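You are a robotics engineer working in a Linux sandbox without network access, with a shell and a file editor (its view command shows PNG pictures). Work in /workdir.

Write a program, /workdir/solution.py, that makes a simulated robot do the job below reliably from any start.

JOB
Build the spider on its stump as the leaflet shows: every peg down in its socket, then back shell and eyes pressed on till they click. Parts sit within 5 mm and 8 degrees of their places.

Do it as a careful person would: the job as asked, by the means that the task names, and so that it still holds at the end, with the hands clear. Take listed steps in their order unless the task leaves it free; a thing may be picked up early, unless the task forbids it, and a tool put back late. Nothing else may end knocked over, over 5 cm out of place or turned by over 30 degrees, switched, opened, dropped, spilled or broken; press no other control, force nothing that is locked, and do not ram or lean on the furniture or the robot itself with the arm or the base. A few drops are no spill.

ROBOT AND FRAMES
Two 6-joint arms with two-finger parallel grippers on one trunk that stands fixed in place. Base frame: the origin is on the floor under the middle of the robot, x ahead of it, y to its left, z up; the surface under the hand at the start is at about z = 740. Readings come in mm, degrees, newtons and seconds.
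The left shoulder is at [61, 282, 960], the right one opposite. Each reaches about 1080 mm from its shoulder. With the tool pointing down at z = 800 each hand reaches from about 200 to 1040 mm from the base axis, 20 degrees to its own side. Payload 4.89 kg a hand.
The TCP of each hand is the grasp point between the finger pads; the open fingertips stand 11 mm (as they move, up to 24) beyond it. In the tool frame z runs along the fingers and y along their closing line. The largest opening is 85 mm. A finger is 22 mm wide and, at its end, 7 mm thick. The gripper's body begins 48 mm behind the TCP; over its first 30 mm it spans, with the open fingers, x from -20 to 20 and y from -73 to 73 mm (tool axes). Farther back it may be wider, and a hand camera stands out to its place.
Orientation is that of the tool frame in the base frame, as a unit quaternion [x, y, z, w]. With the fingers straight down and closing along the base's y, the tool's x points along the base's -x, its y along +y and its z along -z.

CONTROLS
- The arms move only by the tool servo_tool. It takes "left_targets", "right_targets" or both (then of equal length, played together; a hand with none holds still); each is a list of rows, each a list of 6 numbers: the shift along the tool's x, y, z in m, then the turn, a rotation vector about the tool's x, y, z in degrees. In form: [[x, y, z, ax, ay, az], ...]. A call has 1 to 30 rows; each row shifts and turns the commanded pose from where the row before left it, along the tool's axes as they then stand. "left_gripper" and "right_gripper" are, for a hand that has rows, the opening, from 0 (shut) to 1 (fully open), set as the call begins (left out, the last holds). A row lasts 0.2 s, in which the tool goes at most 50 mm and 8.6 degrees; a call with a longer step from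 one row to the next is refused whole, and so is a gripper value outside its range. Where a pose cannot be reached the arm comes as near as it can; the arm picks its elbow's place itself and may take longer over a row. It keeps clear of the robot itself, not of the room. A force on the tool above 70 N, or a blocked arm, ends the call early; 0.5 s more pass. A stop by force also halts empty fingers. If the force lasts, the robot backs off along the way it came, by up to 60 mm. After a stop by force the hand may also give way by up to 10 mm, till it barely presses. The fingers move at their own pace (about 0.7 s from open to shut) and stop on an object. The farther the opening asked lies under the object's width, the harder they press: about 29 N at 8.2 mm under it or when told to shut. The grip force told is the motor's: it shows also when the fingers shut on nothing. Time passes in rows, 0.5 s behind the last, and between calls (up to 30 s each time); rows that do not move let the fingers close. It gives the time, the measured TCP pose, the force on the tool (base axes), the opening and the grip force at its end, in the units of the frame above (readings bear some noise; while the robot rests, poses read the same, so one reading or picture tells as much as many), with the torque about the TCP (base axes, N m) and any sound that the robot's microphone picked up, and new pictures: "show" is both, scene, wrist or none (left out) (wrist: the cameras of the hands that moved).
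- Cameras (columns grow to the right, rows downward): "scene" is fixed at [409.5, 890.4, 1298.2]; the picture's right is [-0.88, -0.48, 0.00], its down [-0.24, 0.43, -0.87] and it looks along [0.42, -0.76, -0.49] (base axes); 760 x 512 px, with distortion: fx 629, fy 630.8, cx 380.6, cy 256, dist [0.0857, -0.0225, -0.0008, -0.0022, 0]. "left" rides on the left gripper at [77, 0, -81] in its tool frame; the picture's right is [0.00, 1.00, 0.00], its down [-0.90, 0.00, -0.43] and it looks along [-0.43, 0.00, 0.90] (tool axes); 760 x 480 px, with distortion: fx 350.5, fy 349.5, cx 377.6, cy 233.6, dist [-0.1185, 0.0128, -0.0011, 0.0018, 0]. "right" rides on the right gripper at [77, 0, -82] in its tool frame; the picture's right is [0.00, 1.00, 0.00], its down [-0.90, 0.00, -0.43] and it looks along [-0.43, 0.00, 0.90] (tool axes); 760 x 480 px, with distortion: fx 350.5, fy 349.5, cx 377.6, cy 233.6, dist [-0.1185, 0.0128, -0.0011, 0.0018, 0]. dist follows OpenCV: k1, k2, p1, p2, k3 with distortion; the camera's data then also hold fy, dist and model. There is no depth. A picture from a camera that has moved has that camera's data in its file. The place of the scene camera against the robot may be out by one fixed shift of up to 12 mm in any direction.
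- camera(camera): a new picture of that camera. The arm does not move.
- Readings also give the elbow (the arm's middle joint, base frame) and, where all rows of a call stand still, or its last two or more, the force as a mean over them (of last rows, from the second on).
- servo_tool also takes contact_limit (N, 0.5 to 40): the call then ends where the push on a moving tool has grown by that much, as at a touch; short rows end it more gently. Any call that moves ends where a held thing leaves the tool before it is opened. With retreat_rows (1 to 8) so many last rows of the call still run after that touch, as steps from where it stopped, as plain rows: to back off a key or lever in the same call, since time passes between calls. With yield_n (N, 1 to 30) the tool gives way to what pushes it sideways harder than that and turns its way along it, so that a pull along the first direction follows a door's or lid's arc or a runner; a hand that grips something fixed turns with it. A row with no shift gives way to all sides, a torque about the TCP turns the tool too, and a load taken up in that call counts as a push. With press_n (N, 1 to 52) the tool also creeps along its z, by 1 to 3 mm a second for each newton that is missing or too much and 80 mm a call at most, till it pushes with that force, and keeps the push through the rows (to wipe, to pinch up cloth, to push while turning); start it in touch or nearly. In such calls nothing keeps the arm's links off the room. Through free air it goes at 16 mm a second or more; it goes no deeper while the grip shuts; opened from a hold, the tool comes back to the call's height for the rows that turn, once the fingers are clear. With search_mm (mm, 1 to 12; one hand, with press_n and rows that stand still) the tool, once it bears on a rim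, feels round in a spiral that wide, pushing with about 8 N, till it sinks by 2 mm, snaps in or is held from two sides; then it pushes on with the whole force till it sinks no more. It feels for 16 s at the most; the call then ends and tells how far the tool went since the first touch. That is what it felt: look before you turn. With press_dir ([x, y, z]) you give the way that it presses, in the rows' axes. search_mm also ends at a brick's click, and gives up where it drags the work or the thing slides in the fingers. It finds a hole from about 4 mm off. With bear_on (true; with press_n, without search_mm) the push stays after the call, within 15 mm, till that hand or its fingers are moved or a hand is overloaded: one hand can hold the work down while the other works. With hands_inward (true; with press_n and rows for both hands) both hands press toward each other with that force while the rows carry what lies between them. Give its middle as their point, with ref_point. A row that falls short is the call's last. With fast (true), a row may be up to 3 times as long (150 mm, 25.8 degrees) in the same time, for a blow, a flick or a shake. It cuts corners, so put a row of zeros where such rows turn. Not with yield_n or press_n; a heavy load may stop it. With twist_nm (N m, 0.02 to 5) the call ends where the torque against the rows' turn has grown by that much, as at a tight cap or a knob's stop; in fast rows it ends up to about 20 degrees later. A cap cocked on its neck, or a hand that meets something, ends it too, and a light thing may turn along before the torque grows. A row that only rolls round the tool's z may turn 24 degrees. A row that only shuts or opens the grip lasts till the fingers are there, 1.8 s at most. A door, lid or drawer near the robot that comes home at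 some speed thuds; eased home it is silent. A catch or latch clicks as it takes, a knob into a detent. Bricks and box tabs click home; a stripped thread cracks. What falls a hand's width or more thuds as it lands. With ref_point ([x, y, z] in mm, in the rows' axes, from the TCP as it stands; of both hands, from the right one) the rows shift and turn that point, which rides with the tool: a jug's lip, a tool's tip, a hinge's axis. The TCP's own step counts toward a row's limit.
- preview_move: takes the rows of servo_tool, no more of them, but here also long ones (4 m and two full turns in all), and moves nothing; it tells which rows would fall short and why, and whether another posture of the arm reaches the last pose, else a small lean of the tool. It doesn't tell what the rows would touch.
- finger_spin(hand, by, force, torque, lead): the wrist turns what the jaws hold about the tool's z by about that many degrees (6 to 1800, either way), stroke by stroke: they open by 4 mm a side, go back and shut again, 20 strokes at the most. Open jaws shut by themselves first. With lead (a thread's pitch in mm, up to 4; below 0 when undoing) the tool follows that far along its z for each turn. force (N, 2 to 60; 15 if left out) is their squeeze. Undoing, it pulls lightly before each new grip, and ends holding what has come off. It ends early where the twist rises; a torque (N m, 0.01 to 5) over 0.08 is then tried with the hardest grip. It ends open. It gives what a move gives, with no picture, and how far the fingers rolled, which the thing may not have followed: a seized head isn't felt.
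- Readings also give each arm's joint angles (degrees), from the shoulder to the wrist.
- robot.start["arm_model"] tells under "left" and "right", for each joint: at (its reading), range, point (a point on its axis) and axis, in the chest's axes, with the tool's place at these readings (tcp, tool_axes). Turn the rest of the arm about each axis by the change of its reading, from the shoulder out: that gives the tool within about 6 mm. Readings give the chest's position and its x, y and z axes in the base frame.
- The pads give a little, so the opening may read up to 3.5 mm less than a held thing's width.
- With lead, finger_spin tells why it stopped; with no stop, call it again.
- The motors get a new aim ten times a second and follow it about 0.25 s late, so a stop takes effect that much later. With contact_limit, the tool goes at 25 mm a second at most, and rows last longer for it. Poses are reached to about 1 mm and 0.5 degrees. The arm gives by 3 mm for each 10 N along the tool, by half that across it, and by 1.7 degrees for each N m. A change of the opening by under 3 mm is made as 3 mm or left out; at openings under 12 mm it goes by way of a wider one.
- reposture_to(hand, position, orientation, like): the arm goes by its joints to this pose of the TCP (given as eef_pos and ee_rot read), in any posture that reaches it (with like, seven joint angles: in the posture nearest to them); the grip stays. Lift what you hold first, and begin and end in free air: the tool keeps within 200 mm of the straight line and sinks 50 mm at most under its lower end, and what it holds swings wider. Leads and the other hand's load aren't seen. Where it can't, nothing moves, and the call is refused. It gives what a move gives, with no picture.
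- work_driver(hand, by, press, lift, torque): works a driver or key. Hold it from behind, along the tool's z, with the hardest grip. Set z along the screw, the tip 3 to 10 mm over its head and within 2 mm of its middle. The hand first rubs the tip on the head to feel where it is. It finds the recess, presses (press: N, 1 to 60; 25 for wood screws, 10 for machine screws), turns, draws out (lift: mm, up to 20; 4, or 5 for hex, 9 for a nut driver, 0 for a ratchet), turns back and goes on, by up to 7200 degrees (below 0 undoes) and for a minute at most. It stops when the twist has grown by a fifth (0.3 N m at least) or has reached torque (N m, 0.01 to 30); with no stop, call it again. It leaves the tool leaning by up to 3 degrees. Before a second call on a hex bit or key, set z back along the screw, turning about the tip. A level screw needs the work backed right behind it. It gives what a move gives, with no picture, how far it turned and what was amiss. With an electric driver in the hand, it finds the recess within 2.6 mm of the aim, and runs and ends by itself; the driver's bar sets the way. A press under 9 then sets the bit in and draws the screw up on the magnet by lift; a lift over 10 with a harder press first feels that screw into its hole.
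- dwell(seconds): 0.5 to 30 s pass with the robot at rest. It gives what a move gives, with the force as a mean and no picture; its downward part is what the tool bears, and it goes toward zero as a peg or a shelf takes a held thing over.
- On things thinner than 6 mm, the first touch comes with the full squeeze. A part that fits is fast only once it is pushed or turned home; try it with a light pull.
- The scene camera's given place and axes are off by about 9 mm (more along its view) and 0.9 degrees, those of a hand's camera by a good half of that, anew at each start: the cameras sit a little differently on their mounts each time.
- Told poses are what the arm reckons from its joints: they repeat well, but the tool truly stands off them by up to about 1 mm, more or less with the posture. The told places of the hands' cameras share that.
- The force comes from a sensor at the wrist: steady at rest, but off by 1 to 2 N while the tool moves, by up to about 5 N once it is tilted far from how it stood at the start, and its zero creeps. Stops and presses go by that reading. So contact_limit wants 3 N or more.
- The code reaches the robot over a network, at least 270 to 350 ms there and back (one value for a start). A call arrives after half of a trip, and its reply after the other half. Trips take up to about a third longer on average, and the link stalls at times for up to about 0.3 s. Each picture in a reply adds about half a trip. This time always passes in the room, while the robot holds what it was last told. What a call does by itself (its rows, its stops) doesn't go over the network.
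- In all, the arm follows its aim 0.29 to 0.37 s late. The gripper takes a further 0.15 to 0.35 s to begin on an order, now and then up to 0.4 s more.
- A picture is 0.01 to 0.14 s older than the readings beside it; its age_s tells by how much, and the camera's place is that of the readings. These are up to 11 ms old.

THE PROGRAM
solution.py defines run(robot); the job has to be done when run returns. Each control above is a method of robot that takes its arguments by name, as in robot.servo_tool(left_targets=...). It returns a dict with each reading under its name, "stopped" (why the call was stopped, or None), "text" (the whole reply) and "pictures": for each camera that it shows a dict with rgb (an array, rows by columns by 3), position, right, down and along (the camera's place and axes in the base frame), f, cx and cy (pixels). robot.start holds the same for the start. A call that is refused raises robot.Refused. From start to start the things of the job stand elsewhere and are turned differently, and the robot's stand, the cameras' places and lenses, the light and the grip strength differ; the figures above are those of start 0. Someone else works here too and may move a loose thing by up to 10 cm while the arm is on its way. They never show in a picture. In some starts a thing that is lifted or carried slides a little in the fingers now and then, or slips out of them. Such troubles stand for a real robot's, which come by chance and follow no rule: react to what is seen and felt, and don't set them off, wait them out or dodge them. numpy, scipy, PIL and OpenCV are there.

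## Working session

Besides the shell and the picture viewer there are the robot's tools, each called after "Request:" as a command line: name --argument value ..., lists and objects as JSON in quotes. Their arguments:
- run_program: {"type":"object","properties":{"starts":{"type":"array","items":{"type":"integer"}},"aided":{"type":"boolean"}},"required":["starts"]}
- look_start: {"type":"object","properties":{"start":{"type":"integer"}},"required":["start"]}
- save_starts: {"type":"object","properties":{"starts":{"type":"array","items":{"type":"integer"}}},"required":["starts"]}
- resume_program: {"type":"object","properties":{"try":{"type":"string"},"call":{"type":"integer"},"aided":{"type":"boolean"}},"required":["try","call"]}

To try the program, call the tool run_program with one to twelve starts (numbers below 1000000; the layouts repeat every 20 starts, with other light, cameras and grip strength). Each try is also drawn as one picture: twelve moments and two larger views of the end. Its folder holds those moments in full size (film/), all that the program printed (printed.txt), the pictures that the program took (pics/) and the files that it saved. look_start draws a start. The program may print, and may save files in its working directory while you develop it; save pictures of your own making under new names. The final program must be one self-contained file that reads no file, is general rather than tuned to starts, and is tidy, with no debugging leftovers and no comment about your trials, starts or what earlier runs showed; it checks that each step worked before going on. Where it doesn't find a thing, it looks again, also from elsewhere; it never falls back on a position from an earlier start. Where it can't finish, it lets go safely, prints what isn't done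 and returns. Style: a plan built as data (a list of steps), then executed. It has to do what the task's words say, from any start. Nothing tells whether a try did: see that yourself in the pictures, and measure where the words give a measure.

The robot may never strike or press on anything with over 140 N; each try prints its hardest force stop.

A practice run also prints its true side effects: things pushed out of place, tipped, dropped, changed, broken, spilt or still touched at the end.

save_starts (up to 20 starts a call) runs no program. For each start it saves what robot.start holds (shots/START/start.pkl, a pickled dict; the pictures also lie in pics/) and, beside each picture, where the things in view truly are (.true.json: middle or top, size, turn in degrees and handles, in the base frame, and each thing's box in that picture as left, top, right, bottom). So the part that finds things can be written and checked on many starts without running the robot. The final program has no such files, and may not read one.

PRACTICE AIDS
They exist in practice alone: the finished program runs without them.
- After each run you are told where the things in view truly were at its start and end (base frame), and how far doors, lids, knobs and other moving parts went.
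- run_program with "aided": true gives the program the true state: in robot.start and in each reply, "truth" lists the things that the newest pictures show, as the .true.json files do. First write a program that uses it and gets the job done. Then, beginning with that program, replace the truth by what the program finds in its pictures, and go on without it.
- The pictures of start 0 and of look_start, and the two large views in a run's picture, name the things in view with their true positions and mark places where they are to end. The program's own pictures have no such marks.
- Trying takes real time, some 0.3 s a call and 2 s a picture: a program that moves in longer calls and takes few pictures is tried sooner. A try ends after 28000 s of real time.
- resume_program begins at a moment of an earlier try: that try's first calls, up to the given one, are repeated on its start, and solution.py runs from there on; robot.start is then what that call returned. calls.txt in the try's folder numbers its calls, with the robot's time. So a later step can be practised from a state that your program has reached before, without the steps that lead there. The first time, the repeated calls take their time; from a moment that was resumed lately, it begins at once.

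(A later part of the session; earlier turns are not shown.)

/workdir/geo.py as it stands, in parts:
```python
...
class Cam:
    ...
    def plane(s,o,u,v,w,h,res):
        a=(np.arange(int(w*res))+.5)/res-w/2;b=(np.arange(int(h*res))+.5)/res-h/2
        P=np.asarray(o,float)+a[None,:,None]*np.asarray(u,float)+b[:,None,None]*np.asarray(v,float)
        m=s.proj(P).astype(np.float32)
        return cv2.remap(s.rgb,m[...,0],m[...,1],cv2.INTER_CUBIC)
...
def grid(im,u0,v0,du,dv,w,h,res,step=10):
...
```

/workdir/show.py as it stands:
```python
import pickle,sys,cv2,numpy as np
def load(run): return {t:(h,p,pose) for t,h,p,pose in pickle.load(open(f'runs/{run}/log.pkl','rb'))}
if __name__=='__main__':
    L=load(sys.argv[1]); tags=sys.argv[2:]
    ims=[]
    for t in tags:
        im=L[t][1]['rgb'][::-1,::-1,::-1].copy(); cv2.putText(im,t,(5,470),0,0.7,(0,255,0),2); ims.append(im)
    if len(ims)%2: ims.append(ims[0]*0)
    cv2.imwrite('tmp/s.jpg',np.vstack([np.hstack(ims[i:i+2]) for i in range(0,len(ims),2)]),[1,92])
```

Request:
run_program --starts '[0]' --aided true

```text
start 0: the program ran to its end; ended at 66 s after 44 calls; force stops 0; side effects: none; picture: runs/005_start0/film.png
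truly, at the start (base frame, mm): long spider leg middle [832.0, 396.0, 783.0], turned 0.0 degrees; long spider leg middle [832.0, 486.0, 783.0], turned 0.0 degrees; long spider leg middle [832.0, -144.0, 783.0], turned 0.0 degrees; long spider leg middle [832.0, -234.0, 783.0], turned 0.0 degrees; short spider leg middle [823.0, 351.0, 779.0], turned 0.0 degrees; short spider leg middle [823.0, 441.0, 779.0], turned 0.0 degrees; short spider leg middle [823.0, -99.0, 779.0], turned 0.0 degrees; short spider leg middle [823.0, -189.0, 779.0], turned 0.0 degrees; spider feeler middle [803.0, 306.0, 775.0], turned 0.0 degrees; spider feeler middle [803.0, -54.0, 775.0], turned 0.0 degrees; spider abdomen middle [824.0, 556.0, 794.0], turned 0.0 degrees; back shell middle [688.0, -291.0, 755.0], turned -36.0 degrees; spider eye middle [953.0, -306.0, 748.0], turned -24.0 degrees; spider eye middle [887.0, 5.0, 748.0], turned -48.0 degrees
truly, at the end (base frame, mm): long spider leg middle [886.0, 181.0, 783.0], turned 42.0 degrees; long spider leg middle [832.0, 486.0, 783.0], turned 0.0 degrees; long spider leg middle [832.0, -144.0, 783.0], turned 0.0 degrees; long spider leg middle [832.0, -234.0, 783.0], turned 0.0 degrees; short spider leg middle [823.0, 351.0, 779.0], turned 0.0 degrees; short spider leg middle [823.0, 441.0, 779.0], turned 0.0 degrees; short spider leg middle [823.0, -99.0, 779.0], turned 0.0 degrees; short spider leg middle [823.0, -189.0, 779.0], turned 0.0 degrees; spider feeler middle [803.0, 306.0, 775.0], turned 0.0 degrees; spider feeler middle [803.0, -54.0, 775.0], turned 0.0 degrees; spider abdomen middle [824.0, 556.0, 794.0], turned 0.0 degrees; back shell middle [688.0, -291.0, 755.0], turned -36.0 degrees; spider eye middle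 [953.0, -306.0, 748.0], turned -24.0 degrees; spider eye middle [887.0, 5.0, 748.0], turned -48.0 degrees; spider leaflet middle [1155.0, 125.0, 873.0], turned -89.0 degrees
}
right err [ 0.1 -0.3 -0.6] [0.41 0.08 0.  ] None [0.8, -0.3, 0.3] 85.3 49.6 [23.0, 39.9, 0.0, 64.0, 104.0, 89.6, -66.9]
right err [0.1 0.4 2.6] [-0.23 -0.23  0.  ] None [0.2, 0.2, 0.1] 85.3 53.0 [-1.3, 12.1, 0.0, 105.5, 117.7, 90.2, -1.3]
left err [-0.1  0.5  0.3] [-0.39 -0.27 -0.06] None [0.0, 0.2, 0.4] 10.5 55.3 [7.3, 57.9, 0.0, 42.1, 100.2, 89.6, 49.3]
left err [-0.1  0.7  0.3] [ 0.    0.   -0.06] None [-0.1, 0.0, 0.2] 10.5 56.8 [7.4, 59.8, 0.0, 44.3, 104.1, 90.0, 49.4]
    {'name': 'long spider leg', 'centre': [887.0, 182.0, 803.0], 'size': [117.0, 11.0, 84.0], 'yaw': 42.0, 'tilt': 1, 'foot_top_z': [760.0, 847.0]}
left err [-0.2 -1.1  2.2] [0.58 0.1  0.31] stopped in row 8 (left hand): the force on the tool changed by as much as was asked; the commanded pose now lies on the row's line, as far along as the tool got [-0.7, -0.1, 0.8] 10.5 60.2 [7.7, 61.1, 0.0, 44.8, 105.7, 90.5, 50.0]
time_s: 60.2
left_eef_pos: [883.0, 176.4, 816.2]
left_ee_rot: [-0.361, 0.933, 0.005, 0.001]
left_contact_force: [-0.7, -0.1, 0.8]
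left_torque: [-0.02, -0.05, 0.01]
left_width: 10.5
left_finger_force: 28.4
left_joint angles: [7.7, 61.1, 0.0, 44.8, 105.7, 90.5, 50.0]
left_elbow: [428.2, 364.0, 1166.1]
right_eef_pos: [600.4, -299.5, 952.5]
right_ee_rot: [-0.001, 1.0, -0.003, 0.001]
right_contact_force: [0.0, -0.1, -0.2]
right_torque: [0.02, 0.01, -0.02]
right_width: 85.3
right_finger_force: 0.2
right_joint angles: [-1.3, 12.2, 0.0, 105.4, 117.6, 90.3, -1.3]
right_elbow: [150.0, -415.0, 1375.0]
left joints allow a turn about the tool's z of: [220.0, -120.0]
chest position: [-0.0, -0.2, 959.9]
chest axes: [[1.0, 0.0, 0.0], [0.0, 1.0, 0.0], [0.0, 0.0, 1.0]]
stopped in row 8 (left hand): the force on the tool changed by as much as was asked; the commanded pose now lies on the row's line, as far along as the tool got
    {'name': 'long spider leg', 'centre': [887.0, 181.0, 783.0], 'size': [117.0, 11.0, 84.0], 'yaw': 42.0, 'tilt': 1, 'foot_top_z': [740.0, 827.0]}
open 63.1 [884.0, 177.0, 816.4] [-0.361, 0.933, 0.005, 0.0] [-0.1, 0.1, 0.3] [-0.02, -0.03, 0.0] 21.6 0.1 None 
    {'name': 'long spider leg', 'centre': [886.0, 181.0, 783.0], 'size': [117.0, 11.0, 84.0], 'yaw': 42.0, 'tilt': 1, 'foot_top_z': [740.0, 826.0]}
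left err [-1.   0.6 -0.3] [-0.24 -0.34 -0.16] None [0.2, 0.5, 0.1] 21.6 65.1 [7.3, 57.6, 0.0, 42.7, 100.7, 89.8, 49.2]
    {'name': 'long spider leg', 'centre': [886.0, 181.0, 783.0], 'size': [117.0, 11.0, 84.0], 'yaw': 42.0, 'tilt': 1, 'foot_top_z': [740.0, 826.0]}
```

```bash
cd /workdir; head -40 runs/005_start0/printed.txt | cut -c1-260; python3 show.py 005_start0 pre closed heldR heldR2 above in
```

```text
left err [-0.7  0.1  0.1] [ 0.11 -0.11 -0.11] None [-0.3, -0.3, 0.5] 25.7 2.5 [-8.2, 42.2, 0.0, 67.6, 109.9, 90.1, -8.3]
a 2.5 [826.3, 396.1, 900.1] [0.001, 1.0, 0.001, 0.001] [-0.3, -0.3, 0.5] [0.03, -0.05, 0.0] 25.7 0.1 None 
{'stopped': None, 'taken': ''} taken
cam None None None None None None None None [749.5 396.6 981.6]
zero 4.2 [826.8, 396.3, 900.1] [0.001, 1.0, 0.002, 0.002] [-0.1, 0.4, -0.1] [-0.05, -0.02, 0.0] 25.7 0.0 None 
zero 5.5 [826.8, 396.3, 900.1] [0.001, 1.0, 0.002, 0.002] [-0.4, 0.5, -0.2] [-0.06, -0.07, 0.0] 25.7 0.0 None 
zero 6.7 [826.8, 396.3, 900.1] [0.001, 1.0, 0.002, 0.002] [-0.6, -0.1, 0.2] [0.02, -0.1, 0.0] 25.7 0.1 None 
dwell 8.6 [826.8, 396.3, 900.1] [0.001, 1.0, 0.002, 0.002] [-0.4, 0.1, 0.3] [-0.01, -0.06, -0.01] 25.7 0.1 None 
+x 9.8 [807.0, 395.8, 899.9] [0.001, 1.0, 0.0, 0.0] [0.6, 0.0, 0.4] [0.01, 0.09, 0.0] 25.7 0.1 None 
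-x 11.0 [826.7, 396.6, 900.3] [0.001, 1.0, -0.001, -0.001] [0.0, -0.5, 0.3] [0.07, 0.0, 0.0] 25.7 0.0 None 
+x 12.2 [806.5, 396.6, 900.0] [0.001, 1.0, -0.001, 0.0] [-0.1, -0.3, 0.4] [0.05, 0.0, -0.01] 25.7 0.2 None 
-x 13.5 [826.6, 395.7, 900.6] [0.001, 1.0, 0.0, -0.001] [0.0, 0.0, 0.3] [-0.03, 0.0, -0.01] 25.7 0.1 None 
+x0 15.1 [806.7, 396.0, 899.7] [0.001, 1.0, -0.001, -0.001] [0.2, -0.3, 0.1] [0.04, 0.03, 0.0] 25.7 0.0 None 
-x0 16.7 [826.2, 396.0, 899.8] [0.001, 1.0, -0.001, -0.001] [0.1, 0.2, 0.1] [-0.04, 0.02, -0.01] 25.7 0.0 None 
+x0 18.4 [806.7, 395.8, 900.4] [0.001, 1.0, -0.001, -0.001] [0.5, 0.0, 0.0] [0.0, 0.05, 0.02] 25.7 0.0 None 
-x0 20.1 [827.0, 396.1, 899.7] [0.001, 1.0, -0.001, -0.001] [0.4, 0.2, -0.2] [-0.03, 0.05, -0.01] 25.7 0.2 None 
+.2 21.8 [826.9, 396.2, 899.8] [0.001, 1.0, -0.001, -0.001] [-0.2, 0.1, 0.0] [-0.02, -0.03, 0.0] 25.7 0.1 None 
+.2 23.4 [826.9, 396.2, 899.8] [0.001, 1.0, -0.001, -0.001] [0.7, 0.4, 0.0] [-0.07, 0.1, 0.0] 25.7 0.1 None 
+.2 25.1 [826.9, 396.2, 899.8] [0.001, 1.0, -0.001, -0.001] [0.5, 0.0, 0.0] [0.0, 0.06, -0.01] 25.7 0.1 None 
+.2 26.7 [826.9, 396.2, 899.8] [0.001, 1.0, -0.001, -0.001] [-0.2, 0.3, 0.0] [-0.05, -0.03, 0.0] 25.7 0.1 None 
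right err [ 0.  -0.2  0. ] [-0.24  0.08  0.16] None [0.4, -0.1, 0.1] 85.3 30.2 [15.8, 33.0, 0.0, 75.4, 108.2, 90.3, -74.3]
right err [0.2 0.3 1.5] [-0.09 -0.03 -0.29] None [3.2, -0.9, -0.8] 85.3 32.9 [18.7, 62.4, 0.0, 51.5, 138.8, 39.3, -59.0]
left err [-0.4  0.4  0.6] [ 0.11 -0.11 -0.11] None [-0.1, 0.1, 0.3] 25.7 34.4 [-8.3, 45.0, 0.0, 70.4, 115.6, 90.1, -8.4]
left err [ 0.  -0.4 -0.1] [ 0.11 -0.11  0.34] None [-0.4, 0.1, 0.0] 25.7 35.8 [-8.2, 47.3, 0.0, 71.7, 119.1, 90.1, -7.8]
close 39.3 [827.1, 395.8, 815.9] [-0.003, 1.0, 0.001, 0.001] [0.1, 0.3, 0.3] [-0.06, 0.01, -0.01] 10.5 28.6 None 
left err [ 1.   0.  -0.3] [-0.11  0.34 -0.11] None [-0.5, -0.5, -0.3] 10.5 42.5 [-8.3, 46.0, 0.0, 70.2, 115.9, 89.9, -8.4]
up 42.5 [828.0, 396.0, 839.7] [0.001, 1.0, -0.001, -0.003] [-0.5, -0.5, -0.3] [0.06, -0.06, -0.01] 10.5 28.8 None 
left err [-0.4 -0.2  0. ] [ 0.11 -0.11 -0.11] None [-0.4, -0.2, 0.0] 10.5 44.1 [-1.0, 43.6, 0.0, 65.2, 108.8, 90.1, -1.1]
    {'name': 'long spider leg', 'centre': [832.0, 300.0, 867.0], 'size': [117.0, 11.0, 84.0], 'yaw': 0.0, 'tilt': 1, 'foot_top_z': [824.0, 910.0]}
right err [-0.3 -0.1  0.3] [-0.02 -0.04  0.25] None [3.4, -0.6, -1.1] 85.3 46.6 [21.9, 69.1, 0.0, 41.6, 138.3, 40.4, -55.5]
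    {'name': 'long spider leg', 'centre': [832.0, 300.0, 867.0], 'size': [117.0, 11.0, 84.0], 'yaw': 0.0, 'tilt': 1, 'foot_top_z': [824.0, 910.0]}
right err [ 0.1 -0.3 -0.6] [0.41 0.08 0.  ] None [0.8, -0.3, 0.3] 85.3 49.6 [23.0, 39.9, 0.0, 64.0, 104.0, 89.6, -66.9]
right err [0.1 0.4 2.6] [-0.23 -0.23  0.  ] None [0.2, 0.2, 0.1] 85.3 53.0 [-1.3, 12.1, 0.0, 105.5, 117.7, 90.2, -1.3]
left err [-0.1  0.5  0.3] [-0.39 -0.27 -0.06] None [0.0, 0.2, 0.4] 10.5 55.3 [7.3, 57.9, 0.0, 42.1, 100.2, 89.6, 49.3]
left err [-0.1  0.7  0.3] [ 0.    0.   -0.06] None [-0.1, 0.0, 0.2] 10.5 56.8 [7.4, 59.8, 0.0, 44.3, 104.1, 90.0, 49.4]
    {'name': 'long spider leg', 'centre': [887.0, 182.0, 803.0], 'size': [117.0, 11.0, 84.0], 'yaw': 42.0, 'tilt': 1, 'foot_top_z': [760.0, 847.0]}
left err [-0.2 -1.1  2.2] [0.58 0.1  0.31] stopped in row 8 (left hand): the force on the tool changed by as much as was asked; the commanded pose now lies on the row's line, as far along as the tool got [-0.7, -0.1, 0.8] 10.5 60.2 [7.7, 61.1, 0.0, 44.8, 105.7
time_s: 60.2
left_eef_pos: [883.0, 176.4, 816.2]
left_ee_rot: [-0.361, 0.933, 0.005, 0.001]
```

View /workdir/tmp/s.jpg

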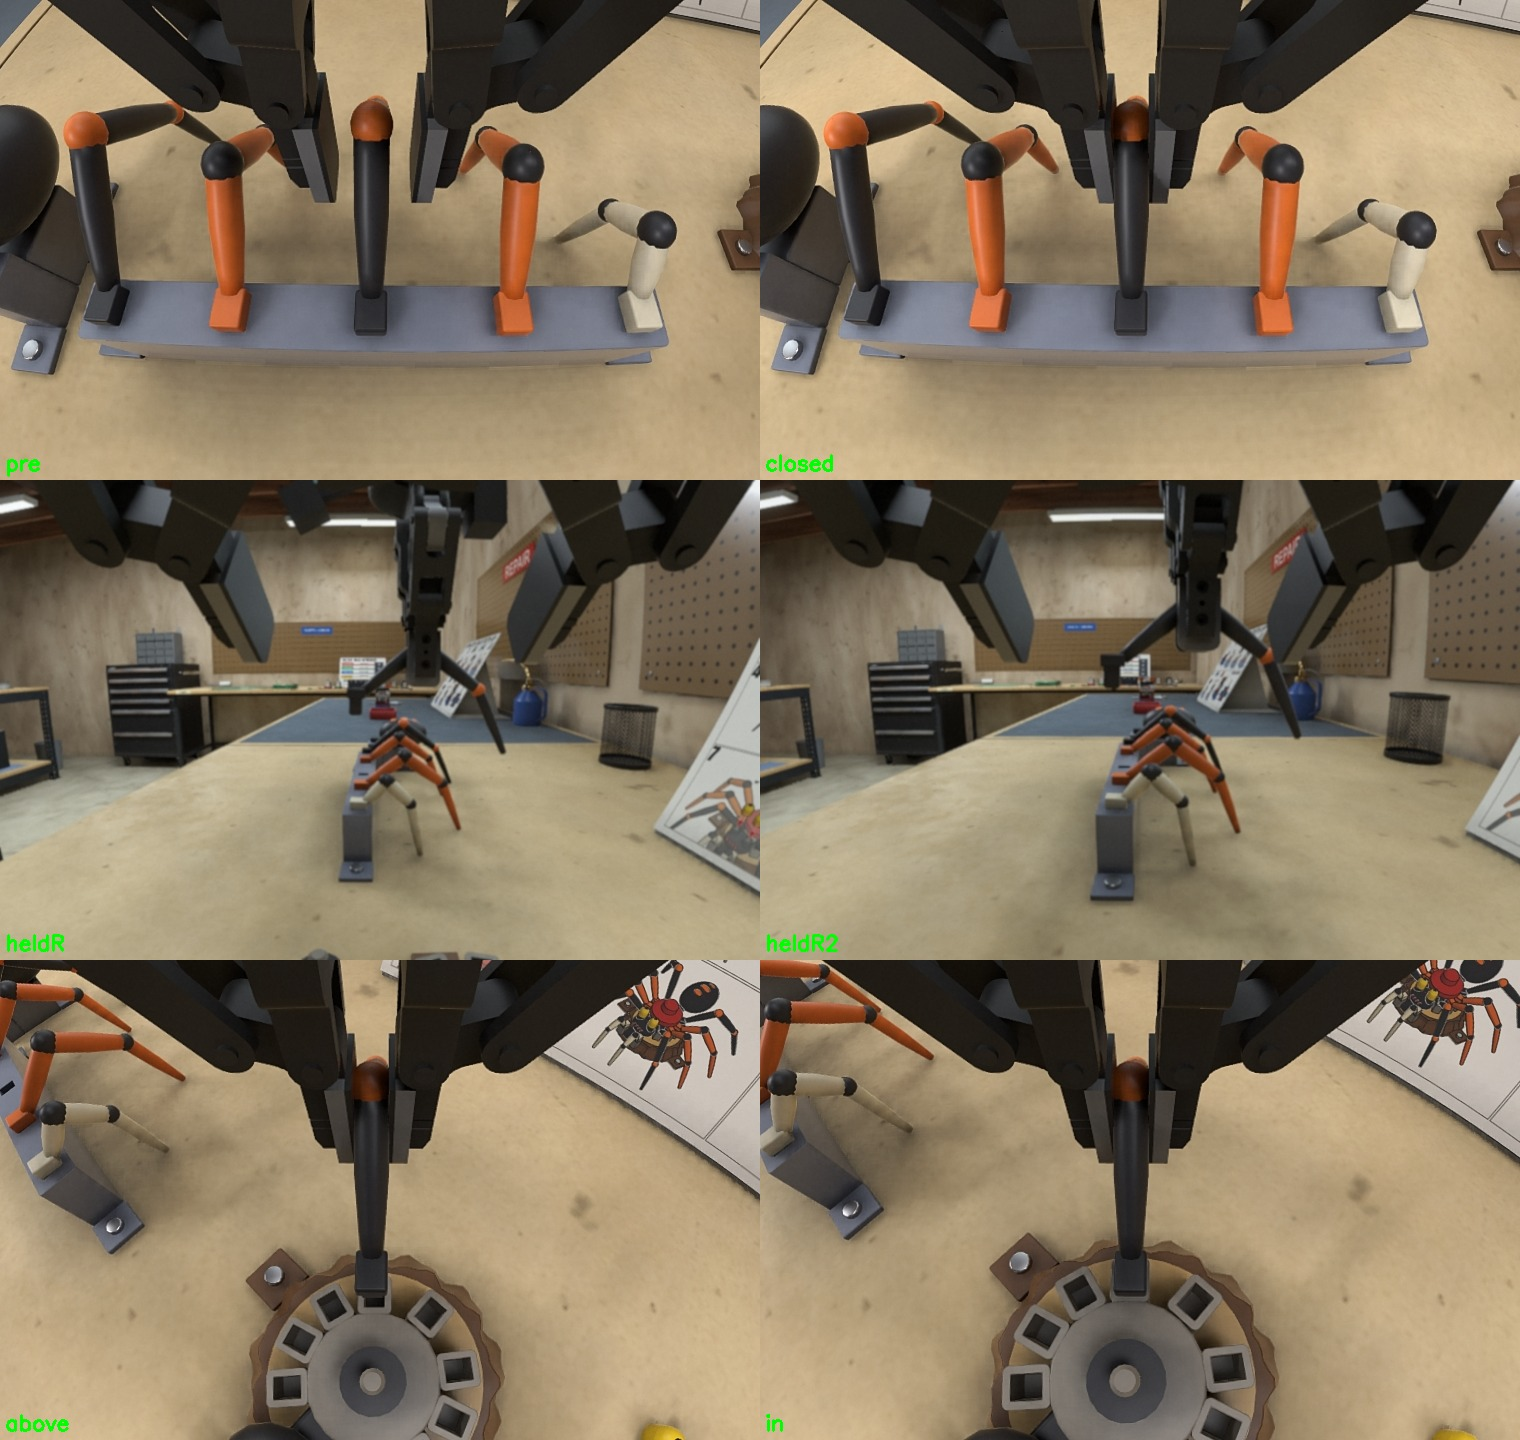

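```bash
cd /workdir; python3 - <<'E'
from geo import *
from edge import *
np.set_printoptions(precision=3,suppress=True)
for h in('left','right'):
    A=[]
    for s in range(20):
        d=pickle.load(open(f'shots/{s}/start.pkl','rb'));c=Cam(d['pictures'][h])
        R=Rot.from_quat(d[h+'_ee_rot']).as_matrix();p=np.array(d[h+'_eef_pos'])
        A.append(np.r_[R.T@(c.c0-p),(R.T@c.R0).ravel()])
        if s<4:print(c.K[[0,1,0,1],[0,1,2,2]],c.d)
    A=np.array(A);print(h,A.mean(0),A.std(0),sep='\n')
L=load('005_start0');c0=np.load('tmp/c0.npy')
c=Cam(L['heldR2'][1]);c2=Cam(L['preR'][1])
a=grid(c.plane([827,300,890],[1,0,0],[0,0,-1],140,140,5),827,890,1,-1,140,140,5)
b=grid(c2.plane([827,396,850],[1,0,0],[0,0,-1],280,280,2.5),827,850,1,-1,280,280,2.5,20)
cv2.imwrite('tmp/z.jpg',np.hstack([a,b]),[1,92])
E
```

```text
[350.5 349.5 377.6 233.6] [-0.118  0.013 -0.001  0.002  0.   ]
[350.5 349.5 377.6 233.6] [-0.118  0.013 -0.001  0.002  0.   ]
[350.5 349.5 377.6 233.6] [-0.118  0.013 -0.001  0.002  0.   ]
[350.5 349.5 377.6 233.6] [-0.118  0.013 -0.001  0.002  0.   ]
left
[ 76.742   0.128 -82.078   0.     -0.903  -0.43    1.      0.     -0.
   0.     -0.43    0.903]
[0.907 0.896 0.293 0.001 0.    0.001 0.    0.001 0.001 0.001 0.001 0.   ]
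[350.5 349.5 377.6 233.6] [-0.118  0.013 -0.001  0.002  0.   ]
[350.5 349.5 377.6 233.6] [-0.118  0.013 -0.001  0.002  0.   ]
[350.5 349.5 377.6 233.6] [-0.118  0.013 -0.001  0.002  0.   ]
[350.5 349.5 377.6 233.6] [-0.118  0.013 -0.001  0.002  0.   ]
right
[ 77.032   0.002 -82.273   0.     -0.903  -0.43    1.      0.      0.
   0.     -0.43    0.903]
[0.487 0.564 0.227 0.001 0.    0.001 0.    0.001 0.001 0.001 0.001 0.   ]
```

View /workdir/tmp/z.jpg

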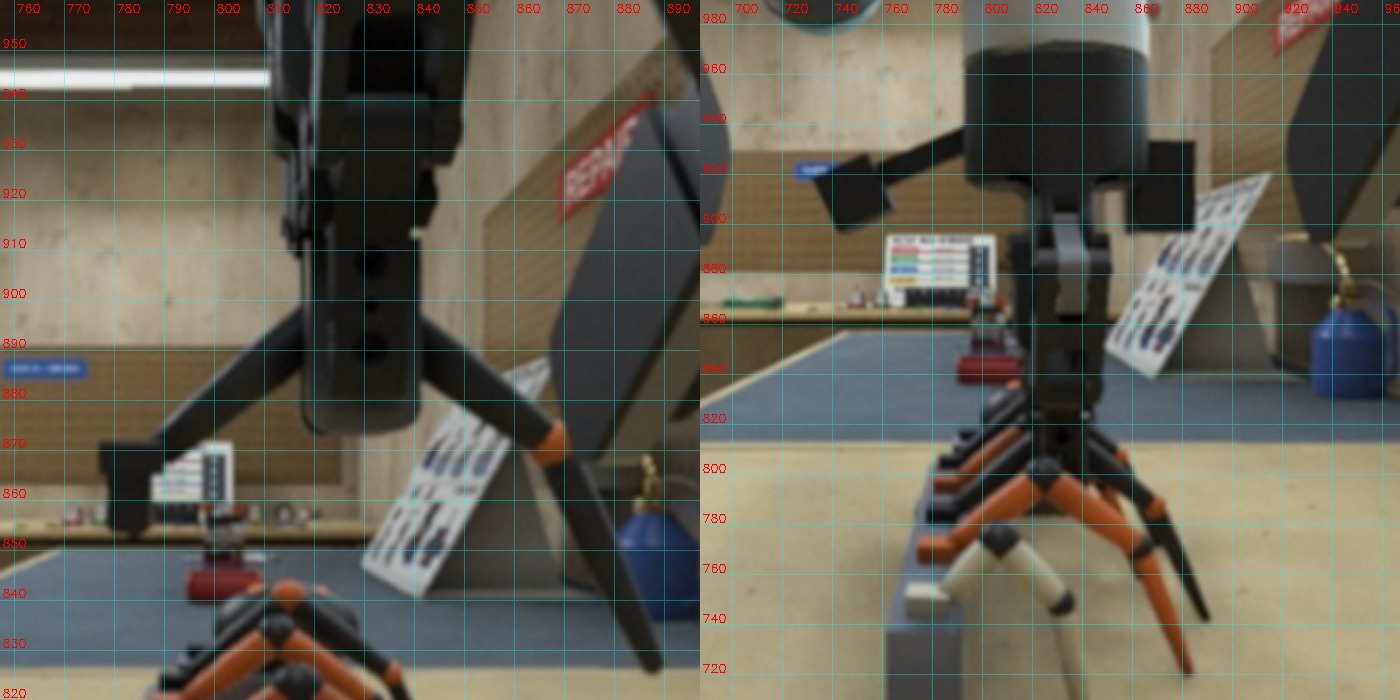

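```bash
cd /workdir; python3 - <<'E'
from geo import *
np.set_printoptions(precision=2,suppress=True)
s,c=0.43,0.903
N=np.array([[0,-c,-s],[1,0,0],[0,-s,c]]);u,_,vt=np.linalg.svd(N);N=u@vt
for run in('003_start0','005_start0'):
  L=load(run)
  for t,(h,p,(P,R)) in L.items():
    c=Cam(p);Rt=c.R0@N.T
    print(t,h,Rt.T@(c.c0-P),Rot.from_matrix(R.T@Rt).as_rotvec(degrees=True))
E
cat > solution.py <<'E'
import numpy as np, pickle
from scipy.spatial.transform import Rotation as Rot
DOWN=np.diag([-1.,1.,-1.])
def Rz(a): return Rot.from_euler('z',a,degrees=True).as_matrix()
def Ry(a): return Rot.from_euler('y',a,degrees=True).as_matrix()
class Hand:
    def __init__(s,robot,n,log):
        s.r=robot;s.n=n;s.last=robot.start;s.log=log;s.sync();s.yaw=0
    def sync(s):
        s.p=np.array(s.last[s.n+'_eef_pos'],float);s.R=Rot.from_quat(s.last[s.n+'_ee_rot']).as_matrix()
    def servo(s,rows,**kw):
        if 'grip' in kw: kw[s.n+'_gripper']=kw.pop('grip')/85
        s.last=r=s.r.servo_tool(**{s.n+'_targets':[[float(v) for v in r] for r in rows]},**kw)
        ex=[l for l in r['text'].split('\n') if not l.startswith(('left','right','chest','time'))]
        if ex or r['stopped']: print('   !',r['time_s'],ex,r[s.n+'_eef_pos'],r[s.n+'_contact_force'],r[s.n+'_width'])
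        return r
    def go(s,p,yaw=None,pitch=0,step=40,**kw):
        p=np.array(p,float);yaw=s.yaw if yaw is None else yaw
        R1=Rz(yaw)@Ry(-pitch)@DOWN
        off=Rot.from_matrix((Rz(-s.yaw)@s.R).T@Ry(-pitch)@DOWN).as_rotvec(degrees=True)
        n=int(max(1,np.ceil(np.linalg.norm(p-s.p)/step),np.ceil((abs(yaw-s.yaw)+np.linalg.norm(off))/8)))
        rows=[];R=s.R;B=Rz(-s.yaw)@s.R
        for i in range(1,n+1):
            Rn=Rz(s.yaw+(yaw-s.yaw)*i/n)@B@Rot.from_rotvec(off*i/n,degrees=True).as_matrix()
            rows.append(list(R.T@(p-s.p)/n/1000)+list(Rot.from_matrix(R.T@Rn).as_rotvec(degrees=True)));R=Rn
        if 'contact_limit' not in kw: rows+=[[0]*6]
        s.p,s.R,s.yaw=p,R1,yaw
        while rows:
            r=s.servo(rows[:30],**kw);rows=rows[30:]
            if r['stopped']:
                s.p=np.array(r[s.n+'_eef_pos'],float);break
        return r
    def grip(s,w): return s.servo([[0]*6]*2,grip=w)
    def snap(s,tag,name=None,near=None):
        r=s.r.camera(camera=s.n)
        s.log.append((tag,s.n,r['pictures'][s.n],(s.p.copy(),s.R.copy(),r.get('truth'),s.last[s.n+'_width'])))
        if name:
            c=[t for t in r['truth'] if name in t['name']]
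            if c:
                t=min(c,key=lambda t:np.linalg.norm(np.array(t['centre'])-(s.p if near is None else near)))
                print(tag,s.last['time_s'],'w',s.last[s.n+'_width'],'rel',np.round(Rz(-s.yaw)@(np.array(t['centre'])-s.p),1),t['centre'],t['yaw'],t['tilt'],t['foot_top_z'])
                return t
            print(tag,'not seen')
def run(robot):
    log=[]
    try: job(robot,log)
    finally: pickle.dump(log,open('log.pkl','wb'))
def job(robot,log):
    H={n:Hand(robot,n,log) for n in('left','right')}
    T=robot.start['truth']
    Y=[t['centre'][1] for t in T if 'abdomen' in t['name']][0]-430
    C=np.array([826,Y,782.]);L,R=H['left'],H['right']
    def park(h): h.go([h.p[0],h.p[1],900]);h.go([760,Y+(300 if h is L else -300),930],0)
    for h,sg in((L,1),(R,-1)):
        h.go([h.p[0],h.p[1],h.p[2]]);h.go([760,Y+sg*300,930],0);h.snap('ov'+h.n)
    for h,sg in((L,1),(R,-1)):
        for i,(d,yaw) in enumerate((((-10,0,130),0),((0,0,70),0),((0,sg*10,70),sg*90),((-10,0,70),sg*140),((0,0,70),-sg*90))):
            h.go(C+d,yaw);h.snap(f'cal{h.n}{i}')
        park(h)
    G={'abd':(40,16,62),'long':(47,34,24),'short':(40,30,24),'feeler':(22,28,24)}
    steps=[('abd',L,(790,430),(31,0),0),('long',L,(780,270),None,42),('long',L,(780,360),None,138),('long',R,(780,-270),None,-42),('long',R,(780,-360),None,-138),
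      ('short',L,(780,225),None,74),('short',L,(780,315),None,106),('short',R,(780,-225),None,-74),('short',R,(780,-315),None,-106),
      ('feeler',L,(780,180),(-72,-17),-174),('feeler',R,(780,-180),(-72,17),174)]
    cur=None
    for k,(name,h,src,so,a) in enumerate(steps):
        if cur is not None and cur is not h: park(cur)
        cur=h
        gx,gz,op=G[name];p=np.array([src[0]+gx,Y+src[1],782+gz])
        h.go(p+[0,0,60],0,grip=op);h.snap(f'{k}pre')
        h.go(p,step=20);h.grip(0);h.snap(f'{k}closed',name)
        h.go(p+[0,0,20],step=5);h.go(p+[0,0,75])
        so=np.array(so) if so is not None else 30*Rz(a)[:2,0]
        q=C+np.r_[so,0]+Rz(a)@[gx,0,gz]
        h.go(q+[0,0,75],a);h.go(q+[0,0,18],step=20);h.snap(f'{k}above',name)
        r=h.go(q+[0,0,-1.5],step=4,contact_limit=5);print('   dz',np.round(h.p-q,1))
        h.grip(op);h.go(h.p+[0,0,60]);h.snap(f'{k}after',name,q)
    h=R;park(h)
    done=[]
    for k,(name,so,gz,op,top) in enumerate((('shell',(0,0,790),35,45,30),('eye',(-46,12.5,800),27,30,16),('eye',(-46,-12.5,800),27,30,16))):
        T=robot.camera(camera='scene')['truth']+robot.start['truth']
        t=[t for t in T if name in t['name'] and t['centre'][2]<770][0]
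        p=np.array([t['centre'][0],t['centre'][1],740+gz])
        if np.hypot(p[0]-60,p[1]+420)>900: print('far');continue
        h.go([p[0],p[1],880],0,grip=op);t=h.snap(f'{name}{k}look',name,np.array(t['centre']));p[:2]=t['centre'][:2]
        h.go(p+[0,0,40]);t=h.snap(f'{name}{k}pre',name);p[:2]=t['centre'][:2]
        h.go(p,step=20);h.grip(0);h.snap(f'{name}{k}closed',name)
        h.go([p[0],p[1],890])
        q=np.array([826+so[0],Y+so[1],so[2]+gz]);a=0 if name=='shell' else -90
        h.go([q[0],q[1],890],a);h.go(q+[0,0,12],step=20);h.snap(f'{name}{k}above',name)
        r=h.go(q+[0,0,-3],step=2,contact_limit=4);print('   dz',np.round(h.p-q,1));h.snap(f'{name}{k}touch',name)
        for i in range(6):
            r=h.go(h.p+[0,0,-1.5]);print('   push',np.round(np.array(r['right_eef_pos'])-q,1),r['right_contact_force'],r['right_width'])
            if r['right_contact_force'][2]>32:break
        h.snap(f'{name}{k}pressed',name)
        h.go(np.array(r['right_eef_pos']));h.grip(op);h.go([q[0],q[1],890]);h.snap(f'{name}{k}after',name,q)
    park(h)
E
```

```text
leaf0 left [ 76.05   0.82 -81.33] [-0.07 -0.16 -0.01]
leaf1 left [ 76.69   1.2  -80.99] [-0.02 -0.14  0.01]
leaf2 left [ 76.22   1.1  -81.41] [-0.12 -0.03  0.03]
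leaf3 left [ 76.44   1.38 -81.97] [-0.01 -0.02  0.04]
leaf4 left [ 76.75   1.05 -81.6 ] [-0.05  0.08  0.02]
st0 left [ 76.58   0.72 -81.94] [-0.05  0.19 -0.11]
st1 left [ 76.52   1.09 -81.8 ] [-0.08 -0.12 -0.  ]
st2 left [ 76.13   1.27 -81.88] [-0.08 -0.05 -0.07]
st3 left [ 76.95   0.89 -82.21] [-0.09  0.08 -0.11]
st4 left [ 76.11   0.92 -81.7 ] [-0.2  -0.06  0.03]
rack0 left [ 76.16   1.06 -82.02] [-0.13 -0.01 -0.01]
abd0 left [ 76.46   0.69 -81.86] [-0.1  -0.04 -0.01]
abd1 left [ 77.98   0.53 -82.26] [ 0.06  0.   -0.08]
abd2 left [ 76.71   1.05 -82.23] [-0.1   0.07 -0.04]
rack1 left [ 76.23  -0.23 -82.16] [ 0.09 -0.12  0.02]
rack2 left [ 75.98  -0.42 -81.5 ] [-0.04 -0.25  0.05]
shell0 right [ 77.59  -0.03 -82.42] [-0.17 -0.17  0.  ]
shell1 right [ 76.73  -0.22 -82.22] [-0.04 -0.06 -0.02]
eye0 right [ 77.55  -0.03 -82.07] [-0.05 -0.06  0.01]
w30 left [ 76.5    0.83 -81.77] [-0.15 -0.09 -0.08]
pre left [ 76.33   1.19 -81.95] [-0.1  0.  -0.1]
preR right [ 76.8    0.51 -82.19] [-0.01 -0.    0.03]
closed left [ 76.41   1.   -82.17] [-0.1  -0.01 -0.1 ]
closedR right [ 76.8    0.51 -82.19] [-0.01 -0.    0.03]
held left [ 76.36   1.03 -82.13] [-0.03  0.01 -0.05]
heldR right [ 76.77   0.51 -81.97] [-0.01 -0.    0.03]
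heldR2 right [ 76.63   0.2  -81.77] [-0.07 -0.14 -0.  ]
above left [ 75.86   0.21 -82.15] [-0.05 -0.03 -0.06]
in left [ 75.83   0.42 -82.07] [-0.05  0.04 -0.03]
rel left [ 75.79   0.47 -82.03] [-0.   -0.04 -0.02]
after left [ 75.95   0.63 -82.46] [-0.02 -0.03 -0.  ]
```

Request:
run_program --starts '[1,3]' --aided true

```text
start 1: the program ran to its end; ended at 404 s after 249 calls; force stops 0; side effects: none; picture: runs/006_start1/film.png
truly, at the start (base frame, mm): long spider leg middle [832.0, 296.0, 783.0], turned 0.0 degrees; long spider leg middle [832.0, 386.0, 783.0], turned 0.0 degrees; long spider leg middle [832.0, -244.0, 783.0], turned 0.0 degrees; long spider leg middle [832.0, -334.0, 783.0], turned 0.0 degrees; short spider leg middle [823.0, 251.0, 779.0], turned 0.0 degrees; short spider leg middle [823.0, 341.0, 779.0], turned 0.0 degrees; short spider leg middle [823.0, -199.0, 779.0], turned 0.0 degrees; short spider leg middle [823.0, -289.0, 779.0], turned 0.0 degrees; spider feeler middle [803.0, 206.0, 775.0], turned 0.0 degrees; spider feeler middle [803.0, -154.0, 775.0], turned 0.0 degrees; spider abdomen middle [824.0, 456.0, 794.0], turned 0.0 degrees; back shell middle [635.0, -386.0, 755.0], turned 32.0 degrees; spider eye middle [817.0, -424.0, 748.0], turned -104.0 degrees; spider eye middle [987.0, -342.0, 748.0], turned -24.0 degrees
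truly, at the end (base frame, mm): long spider leg middle [886.0, 81.0, 783.0], turned 42.0 degrees; long spider leg middle [764.0, 81.0, 783.0], turned 138.0 degrees; long spider leg middle [886.0, -30.0, 783.0], turned -43.0 degrees; long spider leg middle [755.0, -34.0, 774.0], turned -163.0 degrees; short spider leg middle [845.0, 96.0, 779.0], turned 74.0 degrees; short spider leg middle [805.0, 96.0, 779.0], turned 106.0 degrees; short spider leg middle [728.0, -78.0, 744.0], turned -68.0 degrees; short spider leg middle [805.0, -45.0, 779.0], turned -105.0 degrees; spider feeler middle [670.0, 9.0, 744.0], turned -58.0 degrees; spider feeler middle [729.0, 43.0, 781.0], turned 170.0 degrees; spider abdomen middle [901.0, -9.0, 761.0], turned 44.0 degrees; back shell middle [825.0, 26.0, 806.0], turned 30.0 degrees; spider eye middle [779.0, 38.0, 807.0], turned 163.0 degrees; spider eye middle [987.0, -342.0, 748.0], turned -24.0 degrees; spider leaflet middle [1026.0, 124.0, 873.0], turned -89.0 degrees
 4 (right hand): the force on the tool changed by as much as was asked; the commanded pose now lies on the row's line, as far along as the tool got"] [730.8, 46.1, 820.6] [-0.6, -0.1, 1.2] 10.0
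   dz [-1.3  0.8 10.6]
10after 323.8 w 24.0 rel [  1.5   3.3 -99.6] [729.0, 43.0, 781.0] 170.0 19 [739.0, 823.0]
shell0look 333.6 w 44.9 rel [   0.    0. -125.] [635.0, -386.0, 755.0] 32.0 0 [740.0, 769.0]
shell0pre 335.5 w 44.9 rel [  0.   0. -60.] [635.0, -386.0, 755.0] 32.0 0 [740.0, 769.0]
shell0closed 340.0 w 25.7 rel [  0.   1. -20.] [635.0, -385.0, 755.0] 31.0 0 [740.0, 770.0]
shell0above 347.4 w 25.7 rel [ -1.  -1. -22.] [825.0, 25.0, 815.0] 31.0 0 [800.0, 830.0]
   ! 350.3 ["stopped in row 8 (right hand): the force on the tool changed by as much as was asked; the commanded pose now lies on the row's line, as far along as the tool got"] [825.8, 25.4, 827.6] [-0.3, 0.3, 1.1] 25.7
   dz [-0.2 -0.6  2.6]
shell0touch 350.3 w 25.7 rel [ -0.8   0.6 -21.6] [825.0, 26.0, 806.0] 31.0 0 [791.0, 821.0]
   push [-0.1 -0.6  2.5] [-0.6, 0.2, 4.3] 25.7
   push [-0.1 -0.5  2.5] [-1.0, -0.4, 6.1] 25.7
   push [-0.2 -0.5  2.4] [-1.4, -0.7, 7.6] 25.7
   push [-0.2 -0.5  2.4] [-2.1, -0.7, 11.2] 25.7
   push [-0.2 -0.5  2.4] [-2.4, -1.0, 12.9] 25.7
   push [-0.2 -0.5  2.3] [-3.1, -1.2, 16.4] 25.7
shell0pressed 358.6 w 25.7 rel [ -0.8   0.6 -13.6] [825.0, 26.0, 805.0] 31.0 0 [790.0, 820.0]
shell0after 363.6 w 45.2 rel [ -1.   0. -84.] [825.0, 26.0, 806.0] 30.0 0 [791.0, 820.0]
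eye1look 367.9 w 30.4 rel [   0.    0. -132.] [817.0, -424.0, 748.0] -104.0 0 [740.0, 756.0]
eye1pre 369.8 w 30.4 rel [  0.   0. -59.] [817.0, -424.0, 748.0] -104.0 0 [740.0, 756.0]
eye1closed 373.7 w 14.8 rel [  0.   0. -19.] [817.0, -424.0, 748.0] -104.0 0 [740.0, 756.0]
eye1above 381.2 w 14.8 rel [  0.5  -1.  -15. ] [779.0, 38.0, 824.0] 166.0 1 [815.0, 832.0]
   dz [ 0.  0. -3.]
eye1touch 384.2 w 14.8 rel [  0.5  -1.  -16. ] [779.0, 38.0, 808.0] 166.0 1 [800.0, 816.0]
   push [-0.9 -0.2 -2.6] [0.0, 0.3, 2.5] 14.8
   push [-0.9 -0.1 -2.6] [-0.8, -0.2, 5.9] 14.8
   push [-0.8 -0.1 -2.7] [-1.8, -0.7, 8.3] 14.8
   push [-0.8  0.  -2.7] [-2.7, -1.1, 11.5] 14.8
   push [-0.8  0.  -2.8] [-2.8, -1.2, 13.5] 14.8
   ! 392.5 ['heard: snap'] [778.9, 38.2, 823.1] [-4.4, -1.9, 15.6] 14.8
   push [-1.1 -0.3 -3.9] [-4.4, -1.9, 15.6] 14.8
eye1pressed 392.5 w 14.8 rel [ 0.5 -1.  -8. ] [779.0, 38.0, 807.0] 164.0 1 [799.0, 815.0]
eye1after 397.9 w 30.4 rel [  0.5  -1.  -83. ] [779.0, 38.0, 807.0] 163.0 0 [799.0, 815.0]
far

start 3: the program ran to its end; ended at 473 s after 273 calls; force stops 0; side effects: none; picture: runs/006_start3/film.png
truly, at the start (base frame, mm): long spider leg middle [832.0, 246.0, 783.0], turned 0.0 degrees; long spider leg middle [832.0, 336.0, 783.0], turned 0.0 degrees; long spider leg middle [832.0, -294.0, 783.0], turned 0.0 degrees; long spider leg middle [832.0, -384.0, 783.0], turned 0.0 degrees; short spider leg middle [823.0, 201.0, 779.0], turned 0.0 degrees; short spider leg middle [823.0, 291.0, 779.0], turned 0.0 degrees; short spider leg middle [823.0, -249.0, 779.0], turned 0.0 degrees; short spider leg middle [823.0, -339.0, 779.0], turned 0.0 degrees; spider feeler middle [803.0, 156.0, 775.0], turned 0.0 degrees; spider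 feeler middle [803.0, -204.0, 775.0], turned 0.0 degrees; spider abdomen middle [824.0, 406.0, 794.0], turned 0.0 degrees; back shell middle [607.0, -411.0, 755.0], turned -131.0 degrees; spider eye middle [681.0, -369.0, 748.0], turned -111.0 degrees; spider eye middle [870.0, -522.0, 748.0], turned 150.0 degrees
truly, at the end (base frame, mm): long spider leg middle [860.0, 125.0, 745.0], turned 75.0 degrees; long spider leg middle [752.0, 146.0, 763.0], turned 121.0 degrees; long spider leg middle [886.0, -80.0, 783.0], turned -42.0 degrees; long spider leg middle [766.0, -82.0, 783.0], turned -135.0 degrees; short spider leg middle [823.0, 202.0, 779.0], turned 2.0 degrees; short spider leg middle [824.0, 290.0, 779.0], turned -1.0 degrees; short spider leg middle [845.0, -95.0, 779.0], turned -74.0 degrees; short spider leg middle [805.0, -95.0, 779.0], turned -106.0 degrees; spider feeler middle [735.0, -44.0, 780.0], turned -172.0 degrees; spider feeler middle [771.0, 39.0, 753.0], turned -87.0 degrees; spider abdomen middle [889.0, 55.0, 760.0], turned -14.0 degrees; back shell middle [837.0, -19.0, 807.0], turned -135.0 degrees; spider eye middle [779.0, -12.0, 807.0], turned 158.0 degrees; spider eye middle [805.0, -22.0, 789.0], turned 176.0 degrees; spider leaflet middle [1082.0, -69.0, 873.0], turned -94.0 degrees
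er 394.8 w 45.2 rel [  6.   6. -82.] [832.0, -18.0, 808.0] -132.0 29 [781.0, 834.0]
eye1look 399.2 w 30.3 rel [   0.    0. -132.] [681.0, -369.0, 748.0] -111.0 0 [740.0, 756.0]
eye1pre 401.4 w 30.3 rel [  0.   0. -59.] [681.0, -369.0, 748.0] -111.0 0 [740.0, 756.0]
eye1closed 405.3 w 15.0 rel [  0.   0. -19.] [681.0, -369.0, 748.0] -111.0 0 [740.0, 756.0]
eye1above 413.2 w 15.0 rel [  1.5  -0.  -18. ] [780.0, -13.0, 821.0] 160.0 1 [813.0, 829.0]
   ! 416.2 ["stopped in row 7 (right hand): the force on the tool changed by as much as was asked; the commanded pose now lies on the row's line, as far along as the tool got"] [779.8, -11.0, 830.8] [-1.1, -0.1, 1.0] 15.0
   dz [-0.2  0.5  3.8]
eye1touch 416.2 w 15.0 rel [  2.   -0.8 -18.8] [779.0, -13.0, 812.0] 160.0 1 [804.0, 820.0]
   push [-0.2  0.6  3.7] [-0.9, 0.1, 2.7] 15.0
   push [-0.2  0.6  3.6] [-3.6, 1.4, 6.9] 15.0
   push [-0.2  0.6  3.6] [-4.0, 1.3, 8.4] 15.0
   ! 422.4 ['heard: snap'] [779.5, -10.5, 825.1] [-4.6, 1.5, 3.4] 15.0
   push [-0.5  1.  -1.9] [-4.6, 1.5, 3.4] 15.0
   push [-0.5  1.1 -2.1] [-4.1, 1.5, 5.2] 15.0
   push [-0.5  1.  -2.3] [-5.1, 1.2, 7.0] 15.0
eye1pressed 425.3 w 15.0 rel [  1.   -0.8 -14.8] [779.0, -12.0, 807.0] 158.0 0 [799.0, 815.0]
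eye1after 430.9 w 30.3 rel [  0.5  -1.  -83. ] [779.0, -12.0, 807.0] 158.0 0 [799.0, 815.0]
eye2look 435.9 w 30.3 rel [   0.    0. -132.] [870.0, -522.0, 748.0] 150.0 0 [740.0, 756.0]
eye2pre 438.1 w 30.3 rel [  0.   0. -59.] [870.0, -522.0, 748.0] 150.0 0 [740.0, 756.0]
eye2closed 442.1 w 15.0 rel [  0.  -1. -19.] [870.0, -523.0, 748.0] 150.0 0 [740.0, 756.0]
eye2above 450.4 w 15.0 rel [  2.5  -0.  -20. ] [780.0, -39.0, 819.0] 60.0 1 [811.0, 827.0]
   ! 453.3 ["stopped in row 6 (right hand): the force on the tool changed by as much as was asked; the commanded pose now lies on the row's line, as far along as the tool got"] [780.2, -36.8, 832.5] [-1.5, -0.5, 0.7] 15.0
   dz [ 0.2 -0.3  5.5]
eye2touch 453.3 w 15.0 rel [  2.2  -0.2 -19.5] [780.0, -39.0, 813.0] 60.0 1 [805.0, 821.0]
   push [ 0.2 -0.3  5.5] [-1.1, -0.7, 2.5] 15.0
   push [ 0.2 -0.3  5.5] [-1.9, -0.9, 6.4] 15.0
   push [ 0.2 -0.3  5.4] [-2.4, -1.4, 8.3] 15.0
   push [ 0.3 -0.2  5.4] [-3.5, -1.8, 11.8] 15.0
   push [ 0.3 -0.2  5.4] [-4.0, -2.0, 13.8] 15.0
   push [ 0.7 -0.5  4.8] [-4.0, -3.0, 16.2] 15.0
eye2pressed 462.4 w 15.0 rel [  3.2  -0.2 -10.5] [780.0, -40.0, 813.0] 62.0 5 [804.0, 821.0]
eye2after 467.7 w 30.3 rel [-24.5  -1.  -83. ] [779.0, -12.0, 807.0] 158.0 0 [799.0, 815.0]
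```

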